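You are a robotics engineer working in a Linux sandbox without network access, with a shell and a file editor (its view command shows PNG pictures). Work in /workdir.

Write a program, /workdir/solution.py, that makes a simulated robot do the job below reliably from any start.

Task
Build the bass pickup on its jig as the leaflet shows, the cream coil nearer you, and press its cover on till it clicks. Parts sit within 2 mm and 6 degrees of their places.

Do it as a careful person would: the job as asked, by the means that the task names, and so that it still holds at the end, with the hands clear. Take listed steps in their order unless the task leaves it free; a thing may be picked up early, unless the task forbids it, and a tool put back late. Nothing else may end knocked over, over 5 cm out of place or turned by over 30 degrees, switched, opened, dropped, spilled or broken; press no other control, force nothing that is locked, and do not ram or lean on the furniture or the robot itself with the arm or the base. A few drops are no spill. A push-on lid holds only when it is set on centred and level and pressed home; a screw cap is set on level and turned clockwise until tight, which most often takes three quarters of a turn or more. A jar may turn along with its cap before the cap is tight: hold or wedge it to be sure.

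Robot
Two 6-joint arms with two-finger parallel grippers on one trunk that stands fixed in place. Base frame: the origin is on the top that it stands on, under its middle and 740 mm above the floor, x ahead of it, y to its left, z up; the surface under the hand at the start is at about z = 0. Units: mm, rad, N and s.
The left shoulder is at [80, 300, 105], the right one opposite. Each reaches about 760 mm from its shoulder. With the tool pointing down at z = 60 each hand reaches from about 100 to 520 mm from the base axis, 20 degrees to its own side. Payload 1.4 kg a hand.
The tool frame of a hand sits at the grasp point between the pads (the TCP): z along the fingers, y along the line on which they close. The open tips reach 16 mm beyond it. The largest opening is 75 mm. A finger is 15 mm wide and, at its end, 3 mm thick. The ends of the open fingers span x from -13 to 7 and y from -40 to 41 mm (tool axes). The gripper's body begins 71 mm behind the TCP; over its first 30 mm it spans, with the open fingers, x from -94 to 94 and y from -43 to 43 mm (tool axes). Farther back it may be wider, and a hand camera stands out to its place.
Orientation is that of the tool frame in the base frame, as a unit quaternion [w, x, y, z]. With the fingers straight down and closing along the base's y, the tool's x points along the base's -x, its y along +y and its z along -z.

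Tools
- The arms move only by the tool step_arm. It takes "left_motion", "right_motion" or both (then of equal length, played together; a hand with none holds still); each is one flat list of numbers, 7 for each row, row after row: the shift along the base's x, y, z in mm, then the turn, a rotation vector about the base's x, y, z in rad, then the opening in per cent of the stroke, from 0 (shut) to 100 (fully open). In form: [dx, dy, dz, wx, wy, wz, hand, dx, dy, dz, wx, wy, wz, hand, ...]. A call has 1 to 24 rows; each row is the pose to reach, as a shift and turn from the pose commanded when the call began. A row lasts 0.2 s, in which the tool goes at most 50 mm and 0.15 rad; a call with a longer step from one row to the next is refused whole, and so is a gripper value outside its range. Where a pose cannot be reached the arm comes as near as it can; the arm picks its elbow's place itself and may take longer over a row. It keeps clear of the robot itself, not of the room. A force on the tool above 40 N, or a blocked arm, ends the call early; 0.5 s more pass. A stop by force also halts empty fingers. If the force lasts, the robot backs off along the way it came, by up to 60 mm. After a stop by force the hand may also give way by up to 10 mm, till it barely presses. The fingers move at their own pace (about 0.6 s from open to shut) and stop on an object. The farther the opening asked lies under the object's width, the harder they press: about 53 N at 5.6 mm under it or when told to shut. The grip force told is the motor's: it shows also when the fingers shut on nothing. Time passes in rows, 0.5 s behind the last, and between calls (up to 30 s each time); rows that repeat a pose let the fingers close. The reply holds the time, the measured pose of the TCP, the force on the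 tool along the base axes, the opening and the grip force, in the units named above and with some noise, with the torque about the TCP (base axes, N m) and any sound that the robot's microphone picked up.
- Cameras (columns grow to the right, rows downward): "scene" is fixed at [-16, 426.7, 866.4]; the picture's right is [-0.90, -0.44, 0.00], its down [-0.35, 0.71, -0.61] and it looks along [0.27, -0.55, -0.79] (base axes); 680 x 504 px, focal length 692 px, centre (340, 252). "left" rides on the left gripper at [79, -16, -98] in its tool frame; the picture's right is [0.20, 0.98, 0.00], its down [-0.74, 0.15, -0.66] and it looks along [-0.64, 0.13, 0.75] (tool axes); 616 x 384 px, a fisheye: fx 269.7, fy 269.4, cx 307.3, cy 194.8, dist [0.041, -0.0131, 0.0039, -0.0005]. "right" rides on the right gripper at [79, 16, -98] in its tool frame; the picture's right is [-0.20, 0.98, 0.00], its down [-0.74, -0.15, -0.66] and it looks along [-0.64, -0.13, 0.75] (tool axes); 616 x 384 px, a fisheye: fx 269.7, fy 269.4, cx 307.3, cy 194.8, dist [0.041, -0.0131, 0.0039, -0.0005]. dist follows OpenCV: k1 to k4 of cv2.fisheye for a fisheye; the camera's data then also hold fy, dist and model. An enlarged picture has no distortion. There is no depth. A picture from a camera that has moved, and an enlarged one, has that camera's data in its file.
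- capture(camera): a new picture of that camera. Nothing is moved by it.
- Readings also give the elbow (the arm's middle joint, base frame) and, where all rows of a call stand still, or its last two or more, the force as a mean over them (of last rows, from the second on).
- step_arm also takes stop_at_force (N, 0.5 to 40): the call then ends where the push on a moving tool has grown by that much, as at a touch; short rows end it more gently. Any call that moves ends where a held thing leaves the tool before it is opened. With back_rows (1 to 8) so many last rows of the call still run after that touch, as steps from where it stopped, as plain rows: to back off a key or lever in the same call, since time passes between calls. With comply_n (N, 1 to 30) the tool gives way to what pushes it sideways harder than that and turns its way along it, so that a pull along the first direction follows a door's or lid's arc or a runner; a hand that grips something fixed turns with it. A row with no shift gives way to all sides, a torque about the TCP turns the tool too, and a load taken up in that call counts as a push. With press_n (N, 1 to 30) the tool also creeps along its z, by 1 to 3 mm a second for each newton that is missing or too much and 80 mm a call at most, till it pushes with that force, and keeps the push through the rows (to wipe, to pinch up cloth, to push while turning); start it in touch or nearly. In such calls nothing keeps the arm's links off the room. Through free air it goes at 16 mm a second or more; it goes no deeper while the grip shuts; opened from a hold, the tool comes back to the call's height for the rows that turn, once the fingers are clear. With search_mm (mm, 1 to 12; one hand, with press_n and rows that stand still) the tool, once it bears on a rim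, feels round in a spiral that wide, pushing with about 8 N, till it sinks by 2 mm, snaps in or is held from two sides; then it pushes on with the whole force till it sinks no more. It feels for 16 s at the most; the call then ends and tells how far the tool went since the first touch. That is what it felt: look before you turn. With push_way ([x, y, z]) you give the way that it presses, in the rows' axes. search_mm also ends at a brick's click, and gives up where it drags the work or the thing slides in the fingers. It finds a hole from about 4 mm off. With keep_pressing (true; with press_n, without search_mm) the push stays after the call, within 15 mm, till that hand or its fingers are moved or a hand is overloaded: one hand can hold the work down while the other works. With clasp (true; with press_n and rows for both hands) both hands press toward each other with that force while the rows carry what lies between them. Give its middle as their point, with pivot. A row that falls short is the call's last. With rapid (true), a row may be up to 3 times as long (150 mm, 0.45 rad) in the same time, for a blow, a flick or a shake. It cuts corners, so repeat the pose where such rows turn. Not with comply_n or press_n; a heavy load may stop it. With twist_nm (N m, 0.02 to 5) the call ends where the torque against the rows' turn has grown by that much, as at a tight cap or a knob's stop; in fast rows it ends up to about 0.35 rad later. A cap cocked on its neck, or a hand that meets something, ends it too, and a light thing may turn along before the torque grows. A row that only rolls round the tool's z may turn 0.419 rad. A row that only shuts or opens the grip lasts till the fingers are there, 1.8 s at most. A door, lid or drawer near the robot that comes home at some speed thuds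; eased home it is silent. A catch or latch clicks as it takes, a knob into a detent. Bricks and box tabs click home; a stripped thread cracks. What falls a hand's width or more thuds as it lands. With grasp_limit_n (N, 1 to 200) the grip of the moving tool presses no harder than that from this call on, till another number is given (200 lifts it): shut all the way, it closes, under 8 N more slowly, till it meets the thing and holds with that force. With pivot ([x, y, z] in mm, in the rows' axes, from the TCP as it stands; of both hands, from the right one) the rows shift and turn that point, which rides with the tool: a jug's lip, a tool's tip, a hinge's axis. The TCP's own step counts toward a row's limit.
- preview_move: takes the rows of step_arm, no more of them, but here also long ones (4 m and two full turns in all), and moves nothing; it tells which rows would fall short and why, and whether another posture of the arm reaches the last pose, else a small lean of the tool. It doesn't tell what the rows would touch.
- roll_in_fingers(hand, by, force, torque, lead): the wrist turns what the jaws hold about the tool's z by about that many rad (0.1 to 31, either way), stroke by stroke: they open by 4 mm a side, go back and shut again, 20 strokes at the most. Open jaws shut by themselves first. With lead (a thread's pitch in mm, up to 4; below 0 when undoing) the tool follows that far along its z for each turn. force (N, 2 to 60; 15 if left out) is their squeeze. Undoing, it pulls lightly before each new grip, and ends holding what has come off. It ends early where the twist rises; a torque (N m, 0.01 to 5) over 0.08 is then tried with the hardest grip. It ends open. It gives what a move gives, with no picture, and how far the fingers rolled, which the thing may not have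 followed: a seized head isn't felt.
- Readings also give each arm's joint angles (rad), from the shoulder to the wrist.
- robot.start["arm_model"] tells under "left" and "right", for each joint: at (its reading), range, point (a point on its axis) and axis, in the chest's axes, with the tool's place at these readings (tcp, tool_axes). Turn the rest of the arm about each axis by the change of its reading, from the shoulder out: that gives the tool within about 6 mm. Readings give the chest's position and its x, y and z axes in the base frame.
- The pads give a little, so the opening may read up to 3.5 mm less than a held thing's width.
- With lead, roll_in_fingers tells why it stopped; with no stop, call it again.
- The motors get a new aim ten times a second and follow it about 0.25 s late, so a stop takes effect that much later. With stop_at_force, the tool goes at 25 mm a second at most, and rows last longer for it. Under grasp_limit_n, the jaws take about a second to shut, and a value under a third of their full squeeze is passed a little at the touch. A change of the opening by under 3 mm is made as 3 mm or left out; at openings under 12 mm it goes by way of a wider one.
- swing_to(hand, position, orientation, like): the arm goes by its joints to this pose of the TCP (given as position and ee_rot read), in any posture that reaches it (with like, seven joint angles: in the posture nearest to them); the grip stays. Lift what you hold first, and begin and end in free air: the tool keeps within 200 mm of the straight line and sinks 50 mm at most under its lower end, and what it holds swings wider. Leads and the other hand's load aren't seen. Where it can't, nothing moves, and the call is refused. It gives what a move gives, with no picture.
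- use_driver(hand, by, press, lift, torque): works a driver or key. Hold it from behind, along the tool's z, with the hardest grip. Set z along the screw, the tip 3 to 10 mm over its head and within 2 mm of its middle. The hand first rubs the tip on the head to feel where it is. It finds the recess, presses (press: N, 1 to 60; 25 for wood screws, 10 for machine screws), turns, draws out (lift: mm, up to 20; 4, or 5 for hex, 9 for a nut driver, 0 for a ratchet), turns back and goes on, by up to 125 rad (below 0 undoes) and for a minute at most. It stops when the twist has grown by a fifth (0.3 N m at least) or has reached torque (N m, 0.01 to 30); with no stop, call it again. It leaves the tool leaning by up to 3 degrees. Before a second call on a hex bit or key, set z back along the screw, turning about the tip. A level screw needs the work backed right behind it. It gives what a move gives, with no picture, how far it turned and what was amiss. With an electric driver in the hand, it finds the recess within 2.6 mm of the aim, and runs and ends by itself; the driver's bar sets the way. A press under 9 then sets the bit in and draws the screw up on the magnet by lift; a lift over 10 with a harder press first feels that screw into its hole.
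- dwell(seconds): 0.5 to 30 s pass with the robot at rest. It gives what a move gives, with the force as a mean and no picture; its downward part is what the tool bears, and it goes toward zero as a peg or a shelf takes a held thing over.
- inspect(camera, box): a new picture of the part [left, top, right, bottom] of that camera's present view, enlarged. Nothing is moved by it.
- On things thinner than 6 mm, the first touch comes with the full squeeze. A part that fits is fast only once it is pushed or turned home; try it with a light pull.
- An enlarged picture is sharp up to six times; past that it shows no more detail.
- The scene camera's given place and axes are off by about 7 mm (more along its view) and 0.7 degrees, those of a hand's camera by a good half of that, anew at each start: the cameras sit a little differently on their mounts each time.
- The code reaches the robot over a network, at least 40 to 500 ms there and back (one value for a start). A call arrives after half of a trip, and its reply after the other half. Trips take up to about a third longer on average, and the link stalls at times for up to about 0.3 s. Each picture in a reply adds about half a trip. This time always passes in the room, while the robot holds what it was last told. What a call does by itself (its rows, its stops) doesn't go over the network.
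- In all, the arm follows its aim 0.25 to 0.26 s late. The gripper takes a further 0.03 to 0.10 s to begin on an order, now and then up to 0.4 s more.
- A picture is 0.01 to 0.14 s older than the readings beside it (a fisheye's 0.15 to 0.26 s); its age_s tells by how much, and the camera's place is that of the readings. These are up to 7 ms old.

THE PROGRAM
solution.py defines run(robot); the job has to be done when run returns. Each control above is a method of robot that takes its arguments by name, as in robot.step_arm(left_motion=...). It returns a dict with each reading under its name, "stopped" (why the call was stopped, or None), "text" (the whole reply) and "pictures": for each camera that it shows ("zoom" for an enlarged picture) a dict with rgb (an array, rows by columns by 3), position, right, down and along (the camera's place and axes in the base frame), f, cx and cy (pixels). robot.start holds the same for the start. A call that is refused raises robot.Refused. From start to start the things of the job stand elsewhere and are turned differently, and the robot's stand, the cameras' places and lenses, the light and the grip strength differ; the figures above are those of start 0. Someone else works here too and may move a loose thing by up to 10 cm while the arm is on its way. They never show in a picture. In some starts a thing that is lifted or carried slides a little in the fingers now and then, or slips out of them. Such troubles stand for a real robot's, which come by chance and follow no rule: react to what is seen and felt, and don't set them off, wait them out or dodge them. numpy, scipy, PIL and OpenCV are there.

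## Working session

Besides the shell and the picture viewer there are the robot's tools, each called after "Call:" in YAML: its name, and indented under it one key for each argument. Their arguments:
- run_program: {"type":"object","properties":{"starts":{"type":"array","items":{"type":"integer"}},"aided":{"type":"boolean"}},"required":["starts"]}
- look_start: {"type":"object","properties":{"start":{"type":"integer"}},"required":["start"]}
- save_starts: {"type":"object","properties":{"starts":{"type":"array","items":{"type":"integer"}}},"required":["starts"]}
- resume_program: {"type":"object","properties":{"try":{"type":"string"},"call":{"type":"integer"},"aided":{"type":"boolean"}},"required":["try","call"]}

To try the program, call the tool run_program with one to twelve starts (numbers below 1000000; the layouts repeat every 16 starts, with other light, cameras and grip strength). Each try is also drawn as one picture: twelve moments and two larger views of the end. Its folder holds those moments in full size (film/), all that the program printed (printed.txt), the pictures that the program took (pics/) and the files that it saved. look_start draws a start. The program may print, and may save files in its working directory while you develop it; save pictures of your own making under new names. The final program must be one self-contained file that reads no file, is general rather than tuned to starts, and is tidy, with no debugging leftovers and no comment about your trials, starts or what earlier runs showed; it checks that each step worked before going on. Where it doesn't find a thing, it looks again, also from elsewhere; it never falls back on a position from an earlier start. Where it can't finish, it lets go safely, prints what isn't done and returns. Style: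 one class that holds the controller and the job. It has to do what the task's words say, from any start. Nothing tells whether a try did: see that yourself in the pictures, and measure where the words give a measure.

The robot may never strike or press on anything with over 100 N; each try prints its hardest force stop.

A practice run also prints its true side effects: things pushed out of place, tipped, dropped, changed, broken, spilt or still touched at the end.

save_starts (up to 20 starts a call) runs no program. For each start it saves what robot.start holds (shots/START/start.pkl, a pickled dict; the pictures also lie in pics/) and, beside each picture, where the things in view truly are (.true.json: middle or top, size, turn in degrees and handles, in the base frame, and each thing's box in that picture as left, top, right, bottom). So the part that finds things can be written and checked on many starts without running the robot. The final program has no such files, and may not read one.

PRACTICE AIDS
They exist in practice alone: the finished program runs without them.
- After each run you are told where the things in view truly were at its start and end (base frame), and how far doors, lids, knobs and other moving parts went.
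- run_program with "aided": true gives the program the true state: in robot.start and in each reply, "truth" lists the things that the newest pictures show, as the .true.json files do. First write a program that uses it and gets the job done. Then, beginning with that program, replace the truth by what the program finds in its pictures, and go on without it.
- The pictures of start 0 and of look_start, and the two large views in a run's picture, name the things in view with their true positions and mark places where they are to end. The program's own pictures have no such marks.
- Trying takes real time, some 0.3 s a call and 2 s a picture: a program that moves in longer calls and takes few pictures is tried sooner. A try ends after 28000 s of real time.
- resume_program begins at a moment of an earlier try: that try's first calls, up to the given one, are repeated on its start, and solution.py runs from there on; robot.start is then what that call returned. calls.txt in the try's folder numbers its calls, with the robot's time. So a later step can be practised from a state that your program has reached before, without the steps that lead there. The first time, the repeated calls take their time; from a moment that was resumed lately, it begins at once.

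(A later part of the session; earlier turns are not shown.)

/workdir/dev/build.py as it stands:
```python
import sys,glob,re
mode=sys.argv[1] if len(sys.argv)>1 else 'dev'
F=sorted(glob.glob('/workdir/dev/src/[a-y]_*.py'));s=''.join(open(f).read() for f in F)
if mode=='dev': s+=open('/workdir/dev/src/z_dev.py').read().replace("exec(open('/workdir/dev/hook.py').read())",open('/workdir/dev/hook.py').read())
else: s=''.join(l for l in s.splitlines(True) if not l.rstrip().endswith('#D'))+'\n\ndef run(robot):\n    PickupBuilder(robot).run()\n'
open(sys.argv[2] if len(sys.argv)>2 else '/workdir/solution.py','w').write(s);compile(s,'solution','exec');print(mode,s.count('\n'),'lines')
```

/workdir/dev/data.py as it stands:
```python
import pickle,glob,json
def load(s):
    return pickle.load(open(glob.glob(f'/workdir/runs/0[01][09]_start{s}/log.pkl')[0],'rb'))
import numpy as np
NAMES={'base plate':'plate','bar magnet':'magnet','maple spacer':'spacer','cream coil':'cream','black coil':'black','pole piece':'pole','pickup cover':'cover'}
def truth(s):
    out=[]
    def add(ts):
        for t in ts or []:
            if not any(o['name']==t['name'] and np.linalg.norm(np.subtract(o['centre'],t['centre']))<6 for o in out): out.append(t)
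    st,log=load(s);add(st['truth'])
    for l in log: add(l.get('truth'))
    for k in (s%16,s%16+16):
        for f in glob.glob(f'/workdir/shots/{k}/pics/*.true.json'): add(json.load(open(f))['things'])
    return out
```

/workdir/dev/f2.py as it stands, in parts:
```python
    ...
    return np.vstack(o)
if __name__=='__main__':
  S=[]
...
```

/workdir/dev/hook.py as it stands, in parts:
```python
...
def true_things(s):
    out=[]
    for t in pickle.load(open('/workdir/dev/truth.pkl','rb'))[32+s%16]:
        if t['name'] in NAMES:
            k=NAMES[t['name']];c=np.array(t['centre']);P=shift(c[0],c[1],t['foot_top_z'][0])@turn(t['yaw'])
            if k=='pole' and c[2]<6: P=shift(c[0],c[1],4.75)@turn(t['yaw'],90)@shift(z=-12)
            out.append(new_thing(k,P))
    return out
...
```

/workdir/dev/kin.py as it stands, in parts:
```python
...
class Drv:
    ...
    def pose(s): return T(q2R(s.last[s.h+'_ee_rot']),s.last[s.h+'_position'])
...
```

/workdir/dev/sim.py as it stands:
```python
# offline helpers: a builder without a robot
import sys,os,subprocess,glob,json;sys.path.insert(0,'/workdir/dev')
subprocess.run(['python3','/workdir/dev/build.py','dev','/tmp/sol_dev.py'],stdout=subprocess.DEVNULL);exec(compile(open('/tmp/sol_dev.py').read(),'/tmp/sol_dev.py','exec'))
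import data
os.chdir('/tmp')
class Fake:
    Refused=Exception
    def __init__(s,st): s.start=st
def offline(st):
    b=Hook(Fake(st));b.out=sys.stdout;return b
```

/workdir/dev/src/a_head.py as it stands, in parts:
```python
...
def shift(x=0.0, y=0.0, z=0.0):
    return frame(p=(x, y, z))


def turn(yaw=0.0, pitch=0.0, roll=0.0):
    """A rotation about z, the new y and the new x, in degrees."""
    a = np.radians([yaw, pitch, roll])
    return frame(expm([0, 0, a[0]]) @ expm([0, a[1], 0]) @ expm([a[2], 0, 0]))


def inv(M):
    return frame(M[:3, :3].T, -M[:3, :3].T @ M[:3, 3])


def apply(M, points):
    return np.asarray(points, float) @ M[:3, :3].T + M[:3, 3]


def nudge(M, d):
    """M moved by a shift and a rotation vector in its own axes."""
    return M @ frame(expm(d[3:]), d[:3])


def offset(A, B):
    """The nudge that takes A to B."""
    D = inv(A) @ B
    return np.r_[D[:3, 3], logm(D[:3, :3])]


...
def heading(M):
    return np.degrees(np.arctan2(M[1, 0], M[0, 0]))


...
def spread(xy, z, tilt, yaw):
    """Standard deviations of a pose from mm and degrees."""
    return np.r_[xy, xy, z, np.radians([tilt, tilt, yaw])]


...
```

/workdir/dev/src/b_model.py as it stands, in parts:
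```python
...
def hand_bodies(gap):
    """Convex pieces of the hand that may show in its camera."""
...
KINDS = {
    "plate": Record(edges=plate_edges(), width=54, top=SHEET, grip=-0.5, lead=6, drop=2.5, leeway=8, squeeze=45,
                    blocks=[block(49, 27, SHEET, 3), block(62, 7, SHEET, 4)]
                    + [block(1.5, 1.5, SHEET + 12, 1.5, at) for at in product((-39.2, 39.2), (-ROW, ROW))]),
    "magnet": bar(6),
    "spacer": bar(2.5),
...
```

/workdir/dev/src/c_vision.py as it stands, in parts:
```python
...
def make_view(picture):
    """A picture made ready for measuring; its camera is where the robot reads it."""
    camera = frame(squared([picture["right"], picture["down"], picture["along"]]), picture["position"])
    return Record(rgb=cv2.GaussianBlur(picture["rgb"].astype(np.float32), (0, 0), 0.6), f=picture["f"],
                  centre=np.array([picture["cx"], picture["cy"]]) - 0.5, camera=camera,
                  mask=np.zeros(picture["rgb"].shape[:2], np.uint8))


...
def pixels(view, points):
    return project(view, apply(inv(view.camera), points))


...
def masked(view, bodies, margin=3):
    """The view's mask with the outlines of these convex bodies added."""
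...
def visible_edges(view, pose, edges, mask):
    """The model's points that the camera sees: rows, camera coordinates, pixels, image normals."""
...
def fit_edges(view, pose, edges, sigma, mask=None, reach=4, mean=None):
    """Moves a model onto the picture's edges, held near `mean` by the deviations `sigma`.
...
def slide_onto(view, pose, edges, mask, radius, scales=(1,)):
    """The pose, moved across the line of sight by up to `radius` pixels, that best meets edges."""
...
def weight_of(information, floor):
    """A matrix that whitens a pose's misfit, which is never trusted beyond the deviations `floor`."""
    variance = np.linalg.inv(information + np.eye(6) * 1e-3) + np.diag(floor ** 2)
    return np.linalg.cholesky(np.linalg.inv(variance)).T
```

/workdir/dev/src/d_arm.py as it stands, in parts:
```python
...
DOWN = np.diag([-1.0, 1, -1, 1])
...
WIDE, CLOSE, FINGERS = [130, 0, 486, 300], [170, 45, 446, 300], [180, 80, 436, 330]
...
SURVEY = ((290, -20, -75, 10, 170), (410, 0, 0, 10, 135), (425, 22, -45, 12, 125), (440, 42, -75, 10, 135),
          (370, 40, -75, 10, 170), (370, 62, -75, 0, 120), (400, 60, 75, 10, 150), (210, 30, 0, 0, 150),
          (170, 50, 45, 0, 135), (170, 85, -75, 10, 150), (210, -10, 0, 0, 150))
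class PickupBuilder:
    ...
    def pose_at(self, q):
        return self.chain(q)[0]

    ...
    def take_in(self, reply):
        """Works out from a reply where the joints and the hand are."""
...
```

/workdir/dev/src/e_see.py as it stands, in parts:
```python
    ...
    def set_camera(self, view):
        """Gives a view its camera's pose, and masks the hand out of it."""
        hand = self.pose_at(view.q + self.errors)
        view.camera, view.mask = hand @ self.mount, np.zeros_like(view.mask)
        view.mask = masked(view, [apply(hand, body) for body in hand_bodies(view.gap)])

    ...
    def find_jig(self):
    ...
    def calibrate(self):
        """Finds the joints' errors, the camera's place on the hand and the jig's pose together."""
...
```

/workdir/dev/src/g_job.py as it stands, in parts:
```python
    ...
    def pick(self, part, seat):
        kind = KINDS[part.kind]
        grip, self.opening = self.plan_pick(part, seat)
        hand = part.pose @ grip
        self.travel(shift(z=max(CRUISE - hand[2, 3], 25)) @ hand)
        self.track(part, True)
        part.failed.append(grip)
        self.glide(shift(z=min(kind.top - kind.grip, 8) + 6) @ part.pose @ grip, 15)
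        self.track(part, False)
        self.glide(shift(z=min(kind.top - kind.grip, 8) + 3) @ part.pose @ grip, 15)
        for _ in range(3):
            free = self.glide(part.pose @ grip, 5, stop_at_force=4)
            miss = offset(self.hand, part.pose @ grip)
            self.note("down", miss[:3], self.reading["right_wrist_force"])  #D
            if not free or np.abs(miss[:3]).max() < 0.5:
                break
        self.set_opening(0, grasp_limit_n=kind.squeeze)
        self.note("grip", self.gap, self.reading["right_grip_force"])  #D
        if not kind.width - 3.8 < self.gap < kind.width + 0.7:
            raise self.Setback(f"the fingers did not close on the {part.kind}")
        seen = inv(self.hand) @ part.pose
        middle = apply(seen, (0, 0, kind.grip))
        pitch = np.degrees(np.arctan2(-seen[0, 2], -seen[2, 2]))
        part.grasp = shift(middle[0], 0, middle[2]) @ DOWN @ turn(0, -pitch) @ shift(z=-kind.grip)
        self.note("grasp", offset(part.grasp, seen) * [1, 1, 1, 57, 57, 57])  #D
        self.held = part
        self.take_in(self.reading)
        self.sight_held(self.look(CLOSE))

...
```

```bash
cd /workdir; head -120 runs/013_start49/notes.txt | cut -c1-150; echo; cut -c1-150 runs/013_start56/notes.txt | head -16
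```

```text
38 fingers 1.00
40 fingers 0.99
42 fingers 0.97
42 cal 11 [ 0.02  0.68  0.35  0.25 -0.9 ] [  3.25  -0.64 -12.08] [ 263.1  -133.69] 0.99
42 init plate 1.00 [-1.85  3.6  -0.84  0.29 -0.09  0.12]
42 init magnet 1.00 [ 1.6  -2.   -3.72  0.11 -0.12 -0.24]
42 init spacer 0.99 [ 3.25 -5.22 -4.25  0.22 -0.38 -0.  ]
42 init spacer 1.00 [ 1.76 -3.01 -0.43  0.21  0.05 -0.38]
42 init cream coil 0.99 [-3.02 -2.66 -0.59  0.45 -0.12 -0.98]
42 init black coil 0.99 [-0.69  3.18 -0.55  0.73 -0.   -0.1 ]
42 init cover 1.00 [-1.96 -5.47 -0.9  -0.44 -0.04 -0.29]
42 == plate [ 160.95 -192.88   -0.84] 0.31
42 plan 4.29 9.92 61.17 70 0.62
44   fit plate 0.97 154 [-3.   -0.1   0.9  -0.03  0.41  0.24]
46   fit plate 1.00 154 [-0.67 -0.16  0.21 -0.04  0.   -0.15]
48 down [-0.71  0.89 -0.04] [0.  0.4 1.9]
49 down [-0.43  0.51 -0.09] [-0.1 -1.5  0.6]
50 !! stopped in row 2 (right hand): the force on the tool changed by as much as was asked; the commanded pose now lies on the row's line, as far alon
50 down [-0.44  0.14  0.02] [1.9 0.7 0.5]
51 grip 53.00 41.70
51 grasp [ -0.17  -0.17  -0.03  -0.05 -19.98  -0.34]
52   fit plate 0.38 150 [-0.11 -0.03 -0.   -0.07 -0.06 -0.05]
52   fit plate 0.38 149 [ 0.51 -0.11 -0.4   0.25  1.36  0.37]
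52   fit plate 0.43 150 [-0.2  -0.11 -1.15  0.17 -0.15  0.38]
55   fit plate 0.42 147 [ 0.01 -0.03 -0.01  0.05 -0.01  0.05]
55   fit plate 0.53 150 [ 1.67 -0.01 -2.93  0.16 -0.41  0.17]
55   fit plate 0.59 150 [-2.9  -0.07 -1.45  0.44 -4.05  0.26]
55   fit build 1.00 107
55 aim [-4.6   1.17 40.59  0.2  -3.63  0.18] 4.79
57   fit plate 0.57 150 [-0.17 -0.04 -0.02  0.14 -0.08  0.09]
57   fit plate 0.72 151 [ 3.02  0.05 -4.38 -0.46 -4.27 -0.31]
57   fit plate 0.71 151 [ 3.03  0.06 -4.38 -0.46 -4.28 -0.3 ]
57   fit build 0.95 131
57 aim [-0.08 -0.36  5.84 -0.28 -3.25 -0.37] 0.67
59   fit plate 0.75 151 [ 0.02  0.02 -0.01 -0.1  -0.   -0.01]
59   fit plate 0.74 151 [ 0.05  0.01 -0.04 -0.23 -0.04 -0.  ]
59   fit plate 0.75 151 [ 0.06  0.01 -0.06 -0.21 -0.05  0.01]
59   fit build 0.94 131
59 aim [ 0.67 -0.25  9.44 -0.02 -0.29  0.01] 0.68
61   fit plate 0.74 151 [ 0.02  0.02  0.01 -0.01 -0.05  0.02]
61   fit plate 0.72 153 [ 0.05  0.01 -0.94 -0.04  0.83  0.03]
61   fit plate 0.72 153 [ 0.04  0.01 -0.91 -0.04  0.85  0.02]
61   fit build 0.93 132
61 aim [ 0.95 -0.52  9.59  0.05 -0.27 -0.02] 0.96
63   fit plate 0.70 151 [-0.01 -0.   -0.01 -0.03  0.    0.01]
63   fit plate 0.70 151 [ 0.03 -0.02 -0.08 -0.04 -0.03  0.01]
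63   fit plate 0.71 151 [ 0.03 -0.01 -0.06 -0.07 -0.05  0.02]
63   fit build 0.95 132
63 aim [ 1.12  0.14  9.76 -0.14 -0.17  0.27] 1.25
65 at [-0.22 -0.21 -0.69  0.03 -0.01  0.03] 0.83 [0.5 0.4 2.5]
65 at [-0.22 -0.21 -0.69  0.03 -0.01  0.03] 0.83 [0.5 0.4 2.5]
66   fit plate 0.59 138 [ 0.42 -0.02  0.1   0.21  0.13  0.21]
66   fit plate 0.77 137 [-0.26 -0.    2.22  0.05  0.06  0.02]
66   fit plate 0.77 137 [-0.26 -0.    2.22  0.06  0.07  0.02]
66   fit build 0.99 134
66 vis [-0.09  0.2   1.94  0.01  0.16  0.08]
69   fit build 0.99 133
69   fit plate 0.97 157 [-0.32 -0.11  0.38 -0.21  0.05  0.16]
69 SEAT [-0.32 -0.11  0.38 -0.21  0.05  0.16] 0.97 157
69 == magnet [372.   -15.6   11.28] 0.16
69 plan 0.43 0.16 89.75 28 0.00
72   fit magnet 0.89 70 [ 1.92  2.38  1.18  0.14 -1.05  0.52]
74   fit magnet 1.00 72 [ 1.   -0.17  0.73  0.15 -0.48  0.06]
76 down [ 0.05 -0.37  0.44] [1.  2.2 0.2]
77 grip 11.10 30.50
77 grasp [-0.01  0.79  0.    0.22  0.32 -0.14]
78   fit magnet 0.75 40 [ 0.1  -0.07  0.03  0.11  0.02  0.01]
78   fit magnet 0.97 40 [-2.05 -0.15  1.13  0.44  1.05  0.16]
78   fit magnet 0.97 40 [-2.07 -0.15  1.16  0.44  1.07  0.17]
81   fit magnet 1.00 40 [ 0.03 -0.02 -0.01  0.07  0.02  0.01]
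81   fit build 0.99 234
81   fit plate 0.97 113 [-0.   -0.    0.   -0.    0.    0.01]
81 aim [-0.24 -0.37 37.68 -0.18 -0.17  0.03] 0.38
83   fit magnet 0.97 40 [-0.05  0.02 -0.01 -0.09  0.05 -0.01]
83   fit build 0.98 237
83   fit plate 0.98 113 [-0.02 -0.    0.01  0.    0.    0.01]
83 aim [ 0.45 -0.33  6.6  -0.17  0.13 -0.1 ] 0.46
85   fit magnet 1.00 40 [-0.    0.    0.01 -0.1   0.04  0.  ]
85   fit build 0.96 240
85   fit plate 0.97 116 [-0.02 -0.    0.01  0.    0.   -0.  ]
85 aim [ 0.24  0.04  5.86 -0.04 -0.01  0.22] 0.26
86 !! stopped in row 4 (right hand): the force on the tool changed by as much as was asked; the commanded pose now lies on the row's line, as far alon
86 at [ 0.24  0.13 -0.6  -0.12  0.07  0.05] 0.00 [ 0.8 -0.3  1.5]
86 at [ 0.24  0.13 -0.6  -0.12  0.07  0.05] 0.00 [ 0.8 -0.3  1.5]
87   fit magnet 0.93 40 [-0.03 -0.01  0.03 -0.05 -0.03  0.02]
87   fit build 0.97 237
87   fit plate 1.00 113 [-0.02 -0.    0.01  0.   -0.   -0.  ]
87 vis [ 0.02  0.29 -0.53 -0.11 -0.05  0.1 ]
90   fit build 0.97 244
90   fit magnet 0.97 60 [ 0.53 -0.44  0.24  0.35 -0.32 -0.07]
90 SEAT [ 0.53 -0.44  0.24  0.35 -0.32 -0.07] 0.97 60
90 == spacer [ 425.99 -133.76   14.57] 0.22
90 plan 0.59 0.22 -90.38 21.00 0.00
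94   fit spacer 1.00 60 [ 0.61 -0.55 -0.91  0.08  0.37 -0.17]
96   fit spacer 1.00 60 [ 0.19 -0.39 -0.59  0.26 -0.32  0.01]
98 down [ 0.43  0.05 -0.14] [-2.2 -1.1 -0.2]
99 grip 3.90 36.30
99 grasp [-0.    0.36  0.    0.02  0.08  0.02]
100   fit spacer 0.83 25 [ 0.08 -0.08  0.03  0.17  0.03  0.13]
104   fit spacer 0.89 25 [-0.15  0.03 -0.03 -0.03 -0.03 -0.  ]
104   fit build 0.97 311
104   fit plate 0.96 120 [ 0.   -0.04  0.01 -0.    0.01  0.01]
104 aim [-1.06 -1.17 38.35  0.19  0.06 -0.56] 1.51
106   fit spacer 0.83 25 [ 0.06  0.   -0.    0.03  0.    0.01]
106   fit build 0.95 307
106   fit plate 0.93 118 [-0.   -0.05  0.01 -0.    0.01  0.02]
106 aim [ 1.4   0.29  6.59 -0.24 -0.16  0.61] 1.43
108   fit spacer 0.80 25 [ 0.02  0.   -0.01  0.03 -0.    0.01]
108   fit spacer 1.00 26 [-0.6  -0.04 -0.02  0.16 -1.68  0.1 ]
108   fit spacer 1.00 26 [-0.61 -0.04 -0.02  0.17 -1.66  0.1 ]
108   fit build 0.95 309
108   fit plate 0.95 118 [-0.   -0.06  0.01 -0.    0.01  0.04]
108 aim [-0.09  0.86  5.35  0.28 -1.71  0.47] 1.14
110   fit spacer 1.00 26 [-0.    0.   -0.01  0.02 -0.01 -0.  ]
110   fit build 0.95 304
110   fit plate 0.90 115 [-0.   -0.04  0.01 -0.    0.01  0.02]
110 aim [ 0.13 -1.41  6.42 -0.17 -0.3  -0.44] 1.67
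112   fit spacer 1.00 26 [ 0.01  0.01 -0.01  0.02 -0.   -0.  ]
112   fit build 0.96 301
112   fit plate 0.92 112 [-0.01 -0.04  0.01 -0.    0.01  0.01]

38 fingers 1.00
40 fingers 1.00
42 fingers 0.98
42 cal 10 [-0.03 -0.04 -3.09  2.29 -3.54] [ 1.99  3.83 -4.45] [ 281.68 -139.04] 0.76
42 init plate 0.77 [ 5.37  7.49 -6.38 -3.29 -3.88  1.12]
42 init magnet 0.77 [ 9.27 -4.09 -6.74 -0.13  0.07 -0.32]
42 init spacer 0.94 [ 3.55  9.43  7.76  0.2   0.11 -0.81]
42 init spacer 0.93 [ 3.18 10.68  7.8   0.21  0.06 -0.75]
42 init cream coil 1.00 [14.62 -0.46  2.01 -0.22  0.73  0.72]
42 init black coil 0.99 [  8.71 -12.21   1.68   0.17   0.89  -0.68]
42 init cover 0.92 [ 4.67  7.09 -1.17  0.35  0.02 -0.22]
42 == plate [159.22  14.74  -6.38] 5.11
42 plan 72.75 6.98 124.65 62 0.62
44   fit plate 0.61 175 [-0.55 -2.39  4.05 -1.2   0.31 -2.  ]
46   fit plate 0.49 176 [-0.16 -0.61  0.52 -0.   -0.42 -0.3 ]
46 Traceback (most recent call last):
```

View /workdir/runs/013_start49/film.png

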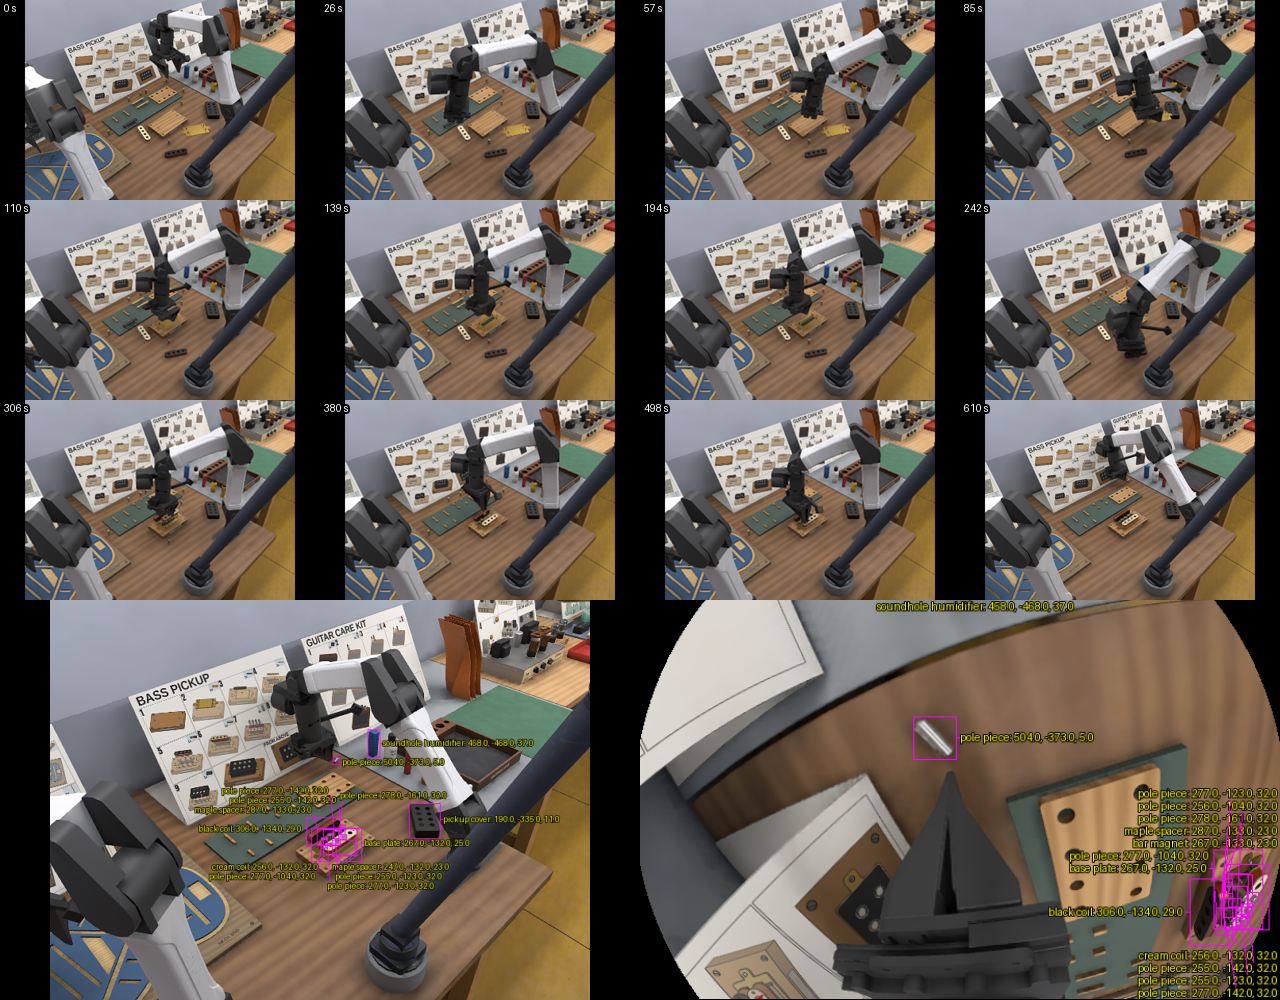

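```bash
cd /workdir; cat > dev/show.py <<'E'
# show.py RUN n[:x0,y0,x1,y1] ... [-raw] [-sSIZE]  -> v/s.png
import sys,glob,pickle,json,os
exec(''.join(open(f'/workdir/dev/src/{n}.py').read() for n in('a_head','b_model','c_vision')))
def picfile(run,n): return sorted(glob.glob(f'{run}/pics/*_zoom.png'),key=lambda f:int(os.path.basename(f).split('_')[0]))[n]
def tile(run,arg,size,raw,L):
    n,_,box=arg.partition(':');i=max(k for k,r in enumerate(L['rec']) if r['n']<=int(n));r=L['rec'][i];im=cv2.imread(picfile(run,i))
    b=[int(x) for x in box.split(',')] if box else [0,0,616,616];k=size/(b[2]-b[0])
    im=cv2.resize(im[b[1]:b[3],b[0]:b[2]],None,fx=k,fy=k,interpolation=cv2.INTER_CUBIC if k>1 else cv2.INTER_AREA);best={}
    for f in r['fits']:
        if f[0] not in best or f[4]>best[f[0]][4]: best[f[0]]=f
    hand=None
    for kind,cam,p0,p1,share,count,E in ([] if raw else best.values()):
        v=Record(camera=cam,f=r['f'],centre=r['centre'],mask=np.zeros((616,616),np.uint8));v.mask=masked(v,[apply(cam@inv(L['mount']),x) for x in hand_bodies(r['gap'])])
        for p in visible_edges(v,p1,E.astype(float),v.mask)[2]: cv2.circle(im,tuple(np.rint(((p+.5-b[:2])*k-.5)*16).astype(int)),14,(0,255,0) if kind=='build' else (0,0,255),-1,cv2.LINE_AA,4)
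    cv2.putText(im,os.path.basename(run)[-7:]+' %d '%r['n']+' '.join('%s %.2f'%(k[:5],f[4]) for k,f in best.items()),(3,14),0,.45,(0,255,255),1);return cv2.resize(im,(size,size))
if __name__=='__main__':
    raw='-raw' in sys.argv;size=int(([a[2:] for a in sys.argv if a.startswith('-s')]+[400])[0]);T=[];box=''
    for a in sys.argv[1:]:
        if a.startswith('-b'): box=':'+a[2:] if a[2:] else ''
        elif a.startswith('-'): pass
        elif '_' in a: run=glob.glob('/workdir/runs/'+a.replace('_','_start'))[0];L=pickle.load(open(run+'/log.pkl','rb'))
        else: T.append(tile(run,a if ':' in a else a+box,size,raw,L))
    w=min(len(T),1600//size);T+=[T[0]*0]*(-len(T)%w);cv2.imwrite('/workdir/v/s.png',np.vstack([np.hstack(T[i:i+w]) for i in range(0,len(T),w)]))
E
awk '/== black/,/== cream/' runs/013_start49/notes.txt | cut -c1-110; tail -22 runs/013_start49/notes.txt | head -9 | cut -c1-110;  grep -E "SEAT|vis " runs/013_start49/notes.txt | cut -c1-100; ls runs/013_start49/pics | wc -l; python3 -c "
import pickle;print(len(pickle.load(open('runs/013_start49/log.pkl','rb'))['rec']))"
```

```text
145 == black coil [131.9  -38.    -0.55] 0.74
145 plan 1.08 10.03 59.77 38 0.00
148   fit black coil 0.95 192 [-1.49  0.8   1.75  0.09 -0.33  0.09]
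150   fit black coil 0.95 192 [-0.85 -0.39  0.17 -0.08  0.22 -0.33]
152 down [ 1.11 -0.21 -0.52] [0.8 0.5 0.4]
153 down [-1.66  0.49 -1.23] [0.3 1.9 0.3]
154 down [0.84 0.27 0.33] [1.2 2.2 0. ]
155 grip 20.60 31.80
155 grasp [-1.77  0.24  0.32  0.07 20.66 -0.05]
156   fit black coil 0.59 147 [ 0.21 -0.03  0.04  0.11 -0.   -0.03]
156   fit black coil 0.61 149 [ 0.06  0.05  1.41 -0.33  2.97  0.07]
156   fit black coil 0.63 149 [ 0.07  0.05  1.41 -0.33  2.95  0.06]
159   fit black coil 0.60 148 [-0.02 -0.05  0.02  0.18 -0.01  0.04]
159   fit black coil 0.56 149 [-0.27  0.    1.08  0.09  1.64 -0.09]
159   fit black coil 0.56 149 [ 0.13  0.04  0.65 -0.26  2.37  0.11]
159   fit build 0.84 297
159   fit plate 0.98 89 [ 0.06 -0.04  0.   -0.   -0.   -0.06]
159 aim [ 0.59  0.94 31.77 -0.08 -0.57  0.46] 1.29
161   fit black coil 0.54 147 [ 0.12  0.05  0.   -0.25  0.02 -0.06]
161   fit black coil 0.58 147 [ 0.25  0.1   0.28 -0.62  1.   -0.03]
161   fit black coil 0.88 152 [ 0.36  0.06 -1.27  0.32  6.53  0.14]
161   fit build 0.86 289
161   fit plate 0.98 97 [ 0.06 -0.   -0.   -0.   -0.   -0.01]
161 aim [-3.44 -0.28 11.7   0.19  7.64 -0.24] 3.89
163   fit black coil 0.93 153 [ 0.01  0.01  0.01  0.04 -0.02  0.01]
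163   fit build 0.77 321
163   fit plate 0.99 107 [ 0.03 -0.19  0.01 -0.01 -0.   -0.18]
163 aim [ 3.27  0.82  7.94  0.08 -0.39  0.38] 3.35
164 !! None right hand out of reach, approached as far as the arm can: row 1 (row 1: joint 6 at its end (1 is 
165   fit black coil 0.92 153 [-0.    0.01  0.02 -0.   -0.01  0.  ]
165   fit build 0.79 323
165   fit plate 1.00 107 [ 0.02 -0.17  0.01 -0.01 -0.   -0.15]
165 aim [ 3.32  0.8   7.89  0.02 -0.41  0.39] 3.40
167   fit black coil 0.89 152 [ 0.01  0.01 -0.01  0.08  0.   -0.03]
167   fit build 0.82 313
167   fit plate 0.98 108 [ 0.07 -0.09  0.01 -0.01 -0.   -0.09]
167 aim [ 3.46  0.36  8.81 -0.26 -0.27  0.22] 3.50
168 !! None right hand out of reach, approached as far as the arm can: row 1 (row 1: joint 6 at its end (1 is 
169 !! stopped in row 3 (right hand): the force on the tool changed by as much as was asked; the commanded pos
169 at [ 2.99  0.39  6.1  -0.1  -0.27  0.21] 0.00 [-0.1  0.7  0.1]
170 at [2.75 0.92 6.07 0.23 0.05 0.19] 0.00 [-0.1  0.1  0.5]
171 at [ 2.04  0.14  5.9  -0.17  0.3   0.2 ] 0.00 [0.8 0.5 4. ]
172   fit black coil 0.91 153 [-0.01  0.01  0.05 -0.01 -0.25  0.02]
172   fit build 0.83 316
172   fit plate 0.99 105 [ 0.11 -0.14  0.01 -0.01 -0.   -0.12]
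172 vis [ 2.56  0.77  6.34 -0.14  0.07  0.1 ]
175   fit build 0.80 322
175   fit black coil 0.51 183 [ 0.02 -0.36  0.44  0.1   0.03  0.23]
175 SEAT [ 0.02 -0.36  0.44  0.1   0.03  0.23] 0.51 183
175 == cream coil [290.39 -22.78  -0.59] 0.47
365 SEAT [-0.01  0.   -0.4  -0.   -0.01 -0.  ] 1.00 18
365 == pole [ 498. -358.    0.] 0.00
365 plan 3.85 10.00 81.00 25.50 4.00
367   fit pole 0.69 52 [ 4.42  1.55  0.01 -0.   -0.   -0.  ]
369   fit pole 0.65 52 [ 0.43 -0.    0.   -0.    0.   -0.  ]
371 down [ 0.47  0.16 -0.15] [1.4 0.5 0.6]
372 grip 0.00 33.80
372 Traceback (most recent call last):
  File "solution.py", line 1114, in run
66 vis [-0.09  0.2   1.94  0.01  0.16  0.08]
69 SEAT [-0.32 -0.11  0.38 -0.21  0.05  0.16] 0.97 157
87 vis [ 0.02  0.29 -0.53 -0.11 -0.05  0.1 ]
90 SEAT [ 0.53 -0.44  0.24  0.35 -0.32 -0.07] 0.97 60
116 vis [-0.45  0.2   1.03 -0.06  0.38 -0.12]
119 SEAT [-0.18 -0.88 -0.15  0.22 -0.25 -0.48] 0.72 46
142 vis [-0.88  0.41  0.77 -0.12  0.29  0.21]
145 SEAT [ 0.34 -0.12 -0.49 -0.04  0.02  0.18] 1.00 48
172 vis [ 2.56  0.77  6.34 -0.14  0.07  0.1 ]
175 SEAT [ 0.02 -0.36  0.44  0.1   0.03  0.23] 0.51 183
200 vis [-0.32  0.42  1.89  0.1   0.5   0.16]
203 SEAT [ 0.41 -0.26  1.84  0.44 -1.6   0.02] 0.99 180
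224 SEAT [ 0.15 -0.05 -1.08  0.02  0.06  0.  ] 0.89 18
249 SEAT [-0.02 -0.01 -0.74  0.   -0.01 -0.  ] 0.94 18
270 SEAT [ 0.06 -0.03 -1.32  0.01  0.03  0.  ] 0.83 18
291 SEAT [ 0.03 -0.01 -0.36  0.    0.01  0.  ] 0.94 18
311 SEAT [ 0.02 -0.01 -0.69  0.    0.   -0.  ] 1.00 18
337 SEAT [ 0.03 -0.02 -0.52  0.01  0.01  0.  ] 0.89 18
365 SEAT [-0.01  0.   -0.4  -0.   -0.01 -0.  ] 1.00 18
288
141
```

```bash
cd /workdir; ls runs/013_start49/pics | grep -c zoom.png; grep -E "fit pole|== pole|grip " runs/013_start49/notes.txt | awk 'NR>6' | cut -c1-90 | head -32; python3 dev/show.py 013_49 -b150,200,450,500 367 -b160,160,460,460 369 213 217 221 224 119 116
```

```text
141
203 == pole [189. -58.   0.] 0.00
205   fit pole 0.98 52 [ 4.57  1.88  0.03 -0.    0.   -0.  ]
207   fit pole 0.85 52 [-0.45  0.35  0.02 -0.    0.    0.  ]
211 grip 8.20 44.00
212   fit pole 0.72 18 [-0.01 -0.03  0.    0.02 -0.01 -0.  ]
212   fit pole 0.68 19 [-1.33 -0.03  0.79  0.07  0.04 -0.  ]
212   fit pole 0.68 19 [-1.33 -0.03  0.8   0.07  0.04 -0.  ]
215   fit pole 0.63 19 [-0.08 -0.01 -0.01  0.02 -0.01 -0.  ]
215   fit pole 0.94 17 [-0.99 -0.04  1.37  0.08 -2.11 -0.  ]
215   fit pole 0.94 17 [-0.99 -0.04  1.38  0.08 -2.14 -0.  ]
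217   fit pole 1.00 17 [ 0.06  0.02 -0.    0.   -0.03  0.  ]
219   fit pole 0.88 17 [-0.   -0.   -0.    0.01 -0.02 -0.  ]
221   fit pole 0.00 0 [0. 0. 0. 0. 0. 0.]
221   fit pole 0.00 0 [0. 0. 0. 0. 0. 0.]
221   fit pole 0.00 0 [0. 0. 0. 0. 0. 0.]
224   fit pole 0.89 18 [ 0.15 -0.05 -1.08  0.02  0.06  0.  ]
224 == pole [ 319. -273.    0.] 0.00
226   fit pole 0.69 52 [-1.26 -4.02  0.   -0.    0.   -0.  ]
228   fit pole 0.63 52 [-0.52 -0.41  0.01 -0.    0.   -0.  ]
231 grip 8.30 27.50
232   fit pole 0.40 20 [ 0.07 -0.01  0.01  0.02  0.    0.  ]
232   fit pole 0.64 22 [-1.7  -0.04  1.04  0.1   0.05 -0.  ]
232   fit pole 0.83 30 [-2.37  0.04 -2.5   0.07 -1.44  0.  ]
235   fit pole 0.81 31 [-0.15 -0.01 -0.    0.12  0.02 -0.  ]
237   fit pole 0.71 31 [-0.18  0.02 -0.02  0.09 -0.   -0.  ]
237   fit pole 0.76 29 [ 0.24  0.06 -1.51  0.12  4.93 -0.  ]
237   fit pole 0.76 29 [ 0.25  0.06 -1.53  0.13  4.95 -0.  ]
239   fit pole 0.71 31 [-0.06  0.02 -0.01  0.08  0.   -0.  ]
239   fit pole 0.68 28 [ 0.02  0.06 -0.69  0.04  5.08  0.  ]
239   fit pole 0.76 29 [-0.26  0.05 -0.1   0.07  4.64  0.  ]
241   fit pole 0.84 31 [-0.08  0.04 -0.01  0.09 -0.   -0.  ]
243   fit pole 0.81 31 [-0.01  0.01  0.01  0.08 -0.01 -0.  ]
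```

View /workdir/v/s.png

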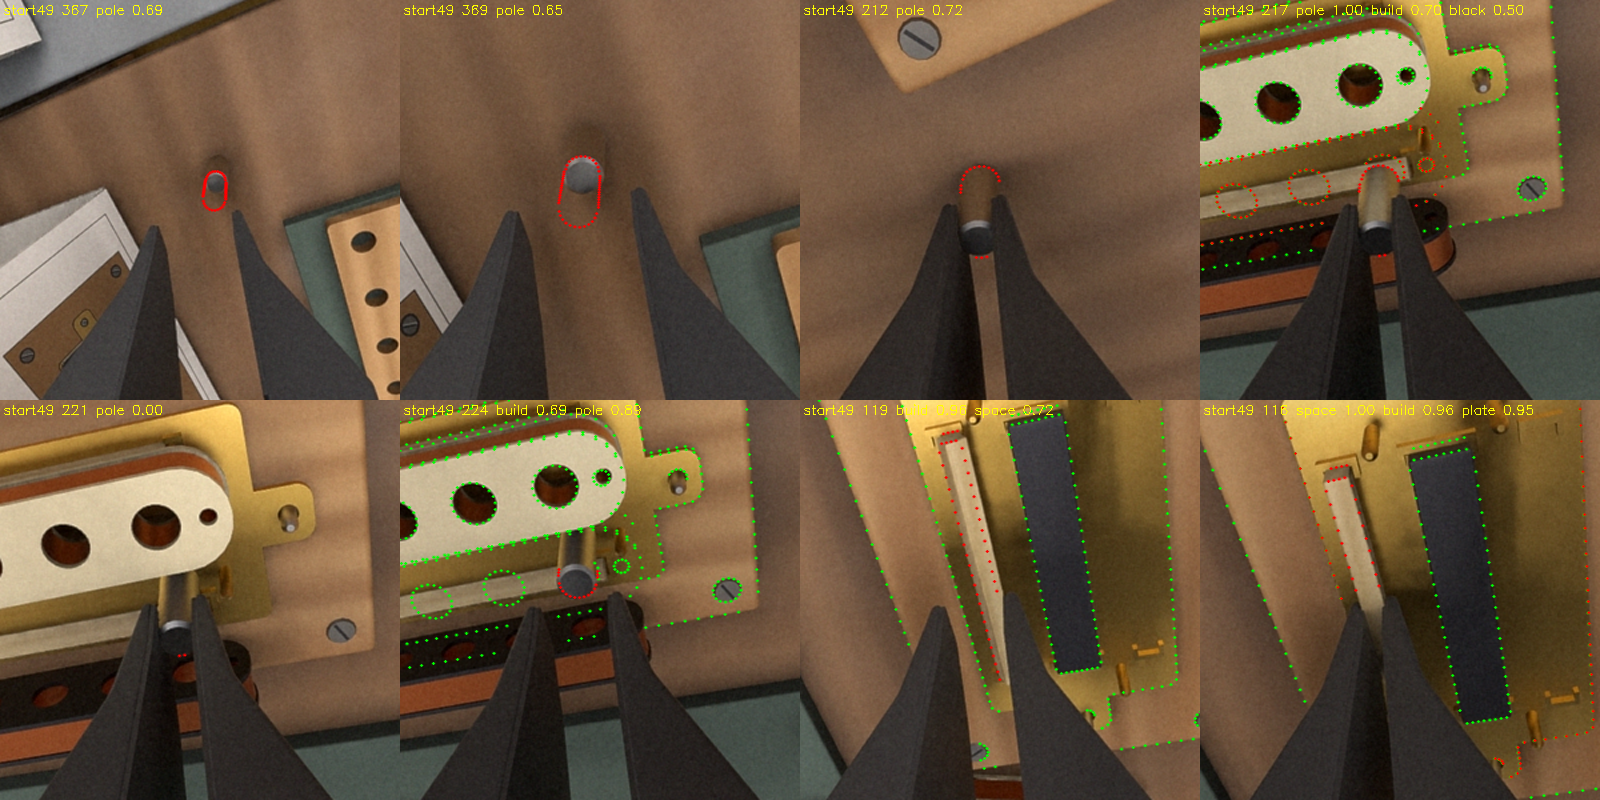

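```bash
cd /workdir; python3 - <<'E'
s=open('dev/src/g_job.py').read()
s=s.replace("@ DOWN @ turn(0, -pitch) @ shift(z=-kind.grip)","@ DOWN @ turn(0, pitch) @ shift(z=-kind.grip)")
open('dev/src/g_job.py','w').write(s)
E
cat >> dev/sim.py <<'E'
TR=pickle.load(open('/workdir/dev/truth.pkl','rb'))
def old_builder(s):
    """builder with the old survey logs, calibrated"""
    st,log=data.load(s);b=offline(st);b.note=lambda *a:None;b.fitted=lambda *a:None;b.all=[];b.fviews=[]
    for l in log:
        if l.get('kind') in('survey','cal','finger'):
            b.take_in(l['reading']);v=make_view(l['pic']);v.q,v.gap,v.n=b.q,b.gap,-1;b.set_camera(v);(b.fviews if l['kind']=='finger' else b.all).append(v)
    b.views=b.all[:9];return b
def run_builder(run):
    run=glob.glob('/workdir/runs/'+run.replace('_','_start'))[0];L=pickle.load(open(run+'/log.pkl','rb'));b=offline(L['start']);b.note=lambda *a:None;b.fitted=lambda *a:None
    F=sorted(glob.glob(f'{run}/pics/*_zoom.png'),key=lambda f:int(os.path.basename(f).split('_')[0]));b.L=L
    def view(i):
        r=L['rec'][i];v=Record(rgb=cv2.GaussianBlur(cv2.imread(F[i])[:,:,::-1].astype(np.float32),(0,0),.6),f=r['f'],centre=r['centre'],mask=np.zeros((616,616),np.uint8),q=r['q'],gap=r['gap'],n=r['n']);b.set_camera(v);return v
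    b.view=view;k=[i for i,r in enumerate(L['rec']) if r['f']>500][0];b.all=[view(i) for i in range(k)];b.fviews=[view(i) for i in range(k,k+3)];b.views=b.all[:len(SURVEY)];return b
def recal(b):
    it=iter(b.all[len(b.views):]);fv=iter(b.fviews if len(b.fviews)==3 else [b.fviews[k] for k in(4,1,0)]);n=[len(b.all)-len(b.views)]
    def look(box=WIDE):
        v=next(fv) if box==FINGERS else next(it);b.gap=v.gap;return v
    def wr(p):
        n[0]-=1;return n[0]>=0
    b.look=look;b.travel=lambda p:None;b.set_opening=lambda w:None;b.within_reach=wr;b.find_jig();b.calibrate()
    for k in('look','travel','set_opening','within_reach'): del b.__dict__[k]
    return b
E
cat > /tmp/c.py <<'E'
exec(open('/workdir/dev/sim.py').read())
# bundle with level parts: free jig height
for s in (33,35,38,40,41,44,46,47):
    b=recal(old_builder(s));L=[t for t in true_things(s) if t.kind in('black coil','cream coil','cover','magnet','spacer','mat')];obs=[];L.append(b.jig)
    for i,t in enumerate(L):
        E=KINDS[t.kind].edges;got=[]
        for v in b.all:
            n=len(visible_edges(v,t.pose,E,v.mask)[0])
            if n<.7*(E[:,9]==0).sum()*(.5 if t.kind=='mat' else 1): continue
            P=slide_onto(v,t.pose,E,v.mask,30,(.97,1,1.03));f=fit_edges(v,P,E,spread(5,5,1.5,3),reach=4)
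            if f.share>.85: got.append((i,v.q,inv(v.camera)@f.pose,weight_of(f.information,spread(.6,.4,.15,.15))));last=f.pose
        if got: obs+=got;t.true=t.pose.copy();t.pose=shift(*last[:2,3],t.pose[2,3])@turn(heading(last))
        else: t.true=t.pose
    def res(x,w):
        M=nudge(b.mount,np.r_[0,0,0,x[5:8]]);e=b.errors+np.r_[0,x[:5]]
        P=[nudge(t.pose,[x[10+3*i],x[11+3*i],x[8]+x[9]*(t is b.jig),0,0,x[12+3*i]]) for i,t in enumerate(L)]
        return np.concatenate([W@offset(b.pose_at(q+e)@M@C,P[i]) for i,q,C,W in obs]+[e[1:]/np.radians([1.5,1.5,2,2,3]),x[5:8]/.003,x[8:9]/w,x[10:]/30])
    r=least_squares(res,np.zeros(10+3*len(L)),args=(3,),x_scale='jac',loss='soft_l1');x=r.x
    P=[nudge(t.pose,[x[10+3*i],x[11+3*i],0,0,0,0]) for i,t in enumerate(L)]
    z0=[np.round(np.mean([(b.pose_at(q+b.errors)@b.mount@C)[2,3]-t.pose[2,3] for j,q,C,W in obs if j==i] or [np.nan]),1).item() for i,t in enumerate(L)]
    print(s,len(obs),'err',np.degrees(b.errors[1:]),'->',np.degrees(b.errors[1:]+x[:5]),'z %.1f jig +%.1f'%tuple(x[8:10]),'rms %.2f'%r.fun.std(),'dxy',np.median([p[:2,3]-t.true[:2,3] for p,t in zip(P,L)],0),z0,flush=True)
E
timeout 570 python3 /tmp/c.py
```

```text
33 51 err [-0.29  1.04  0.15  0.19 -1.1 ] -> [-0.26  0.3   0.82  0.06 -0.98] z 1.9 jig +1.1 rms 4.03 dxy [-4.59 -1.  ] [-4.2, -1.1, -1.0, 0.0, -0.1, -2.5, -2.9, -0.2]
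35 36 err [ 0.53  0.75  1.33 -0.63 -2.2 ] -> [ 0.98 -0.55  2.52 -0.91 -2.15] z -0.2 jig +3.9 rms 4.73 dxy [-11.53   1.35] [-7.8, -5.3, -3.8, nan, -1.4, -3.8, -0.4, 0.3]
38 53 err [-0.08  0.76 -1.95  0.12  5.33] -> [-0.19 -0.08 -1.18  0.17  5.76] z 3.3 jig +0.5 rms 4.84 dxy [5.15 2.71] [-2.9, -5.4, -2.7, -0.6, 0.5, 2.0, -3.0, -0.2]
40 41 err [-0.13  0.07 -3.04  2.22 -3.68] -> [-0.03 -0.34 -2.82  2.3  -3.38] z 0.4 jig +0.9 rms 2.79 dxy [13.93 -6.99] [-3.4, -0.5, -0.9, 0.1, -0.5, -1.2, -1.9, 0.0]
41 38 err [ 0.13  0.46 -0.89  0.36  3.03] -> [-0.13  0.23 -0.52  0.5   3.25] z 0.9 jig +1.6 rms 2.89 dxy [1.97 0.66] [-3.6, -7.2, 0.6, -0.3, nan, -1.1, -3.4, 0.0]
44 40 err [ 0.33  0.39 -1.52 -0.28  0.54] -> [-0.07  0.34 -1.26  0.02  0.83] z 0.8 jig +1.3 rms 1.53 dxy [4.32 0.03] [-3.7, -3.2, -3.0, 2.6, 0.5, -5.9, -2.3, 0.0]
46 37 err [ 0.12  0.69 -0.27 -0.6  -1.52] -> [-0.2   0.65  0.01 -0.25 -1.29] z 0.7 jig +0.7 rms 2.32 dxy [-2.38 -1.03] [-5.0, -1.7, -1.3, 1.5, 1.2, -2.4, -1.9, 0.0]
47 42 err [ 0.58  0.69  0.08  1.7  -0.81] -> [-0.    0.59  0.51  1.75 -0.37] z -0.7 jig +3.0 rms 1.63 dxy [-3.13 -3.63] [-5.8, -4.4, -5.0, -6.8, 1.8, -2.2, -4.4, 0.1]
```

```bash
cd /workdir; cat > /tmp/z.py <<'E'
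import sys;sys.argv=['x'];exec(open('/workdir/dev/show.py').read().split("if __name__")[0])
run='/workdir/runs/013_start49';L=pickle.load(open(run+'/log.pkl','rb'));T=[]
for i,r in enumerate(L['rec']):
    F=[f for f in r['fits'] if f[0]=='pole']
    if F and r['f']>400:
        f=max(F,key=lambda f:f[4]);v=Record(camera=f[1],f=r['f'],centre=r['centre']);u=pixels(v,apply(f[3],(0,0,18))).astype(int)
        im=cv2.imread(picfile(run,i))[u[1]-50:u[1]+50,u[0]-40:u[0]+40];im=cv2.resize(im,None,fx=2,fy=2,interpolation=cv2.INTER_CUBIC);cv2.putText(im,str(r['n']),(2,12),0,.45,(0,255,255));T.append(im)
T=T[:40];print(len(T),r['f'],r['centre']);cv2.imwrite('/workdir/v/s.png',np.vstack([np.hstack(T[i:i+10]) for i in range(0,40,10)]))
E
python3 /tmp/z.py
```

```text
40 496.8 [305.5 363.8]
```

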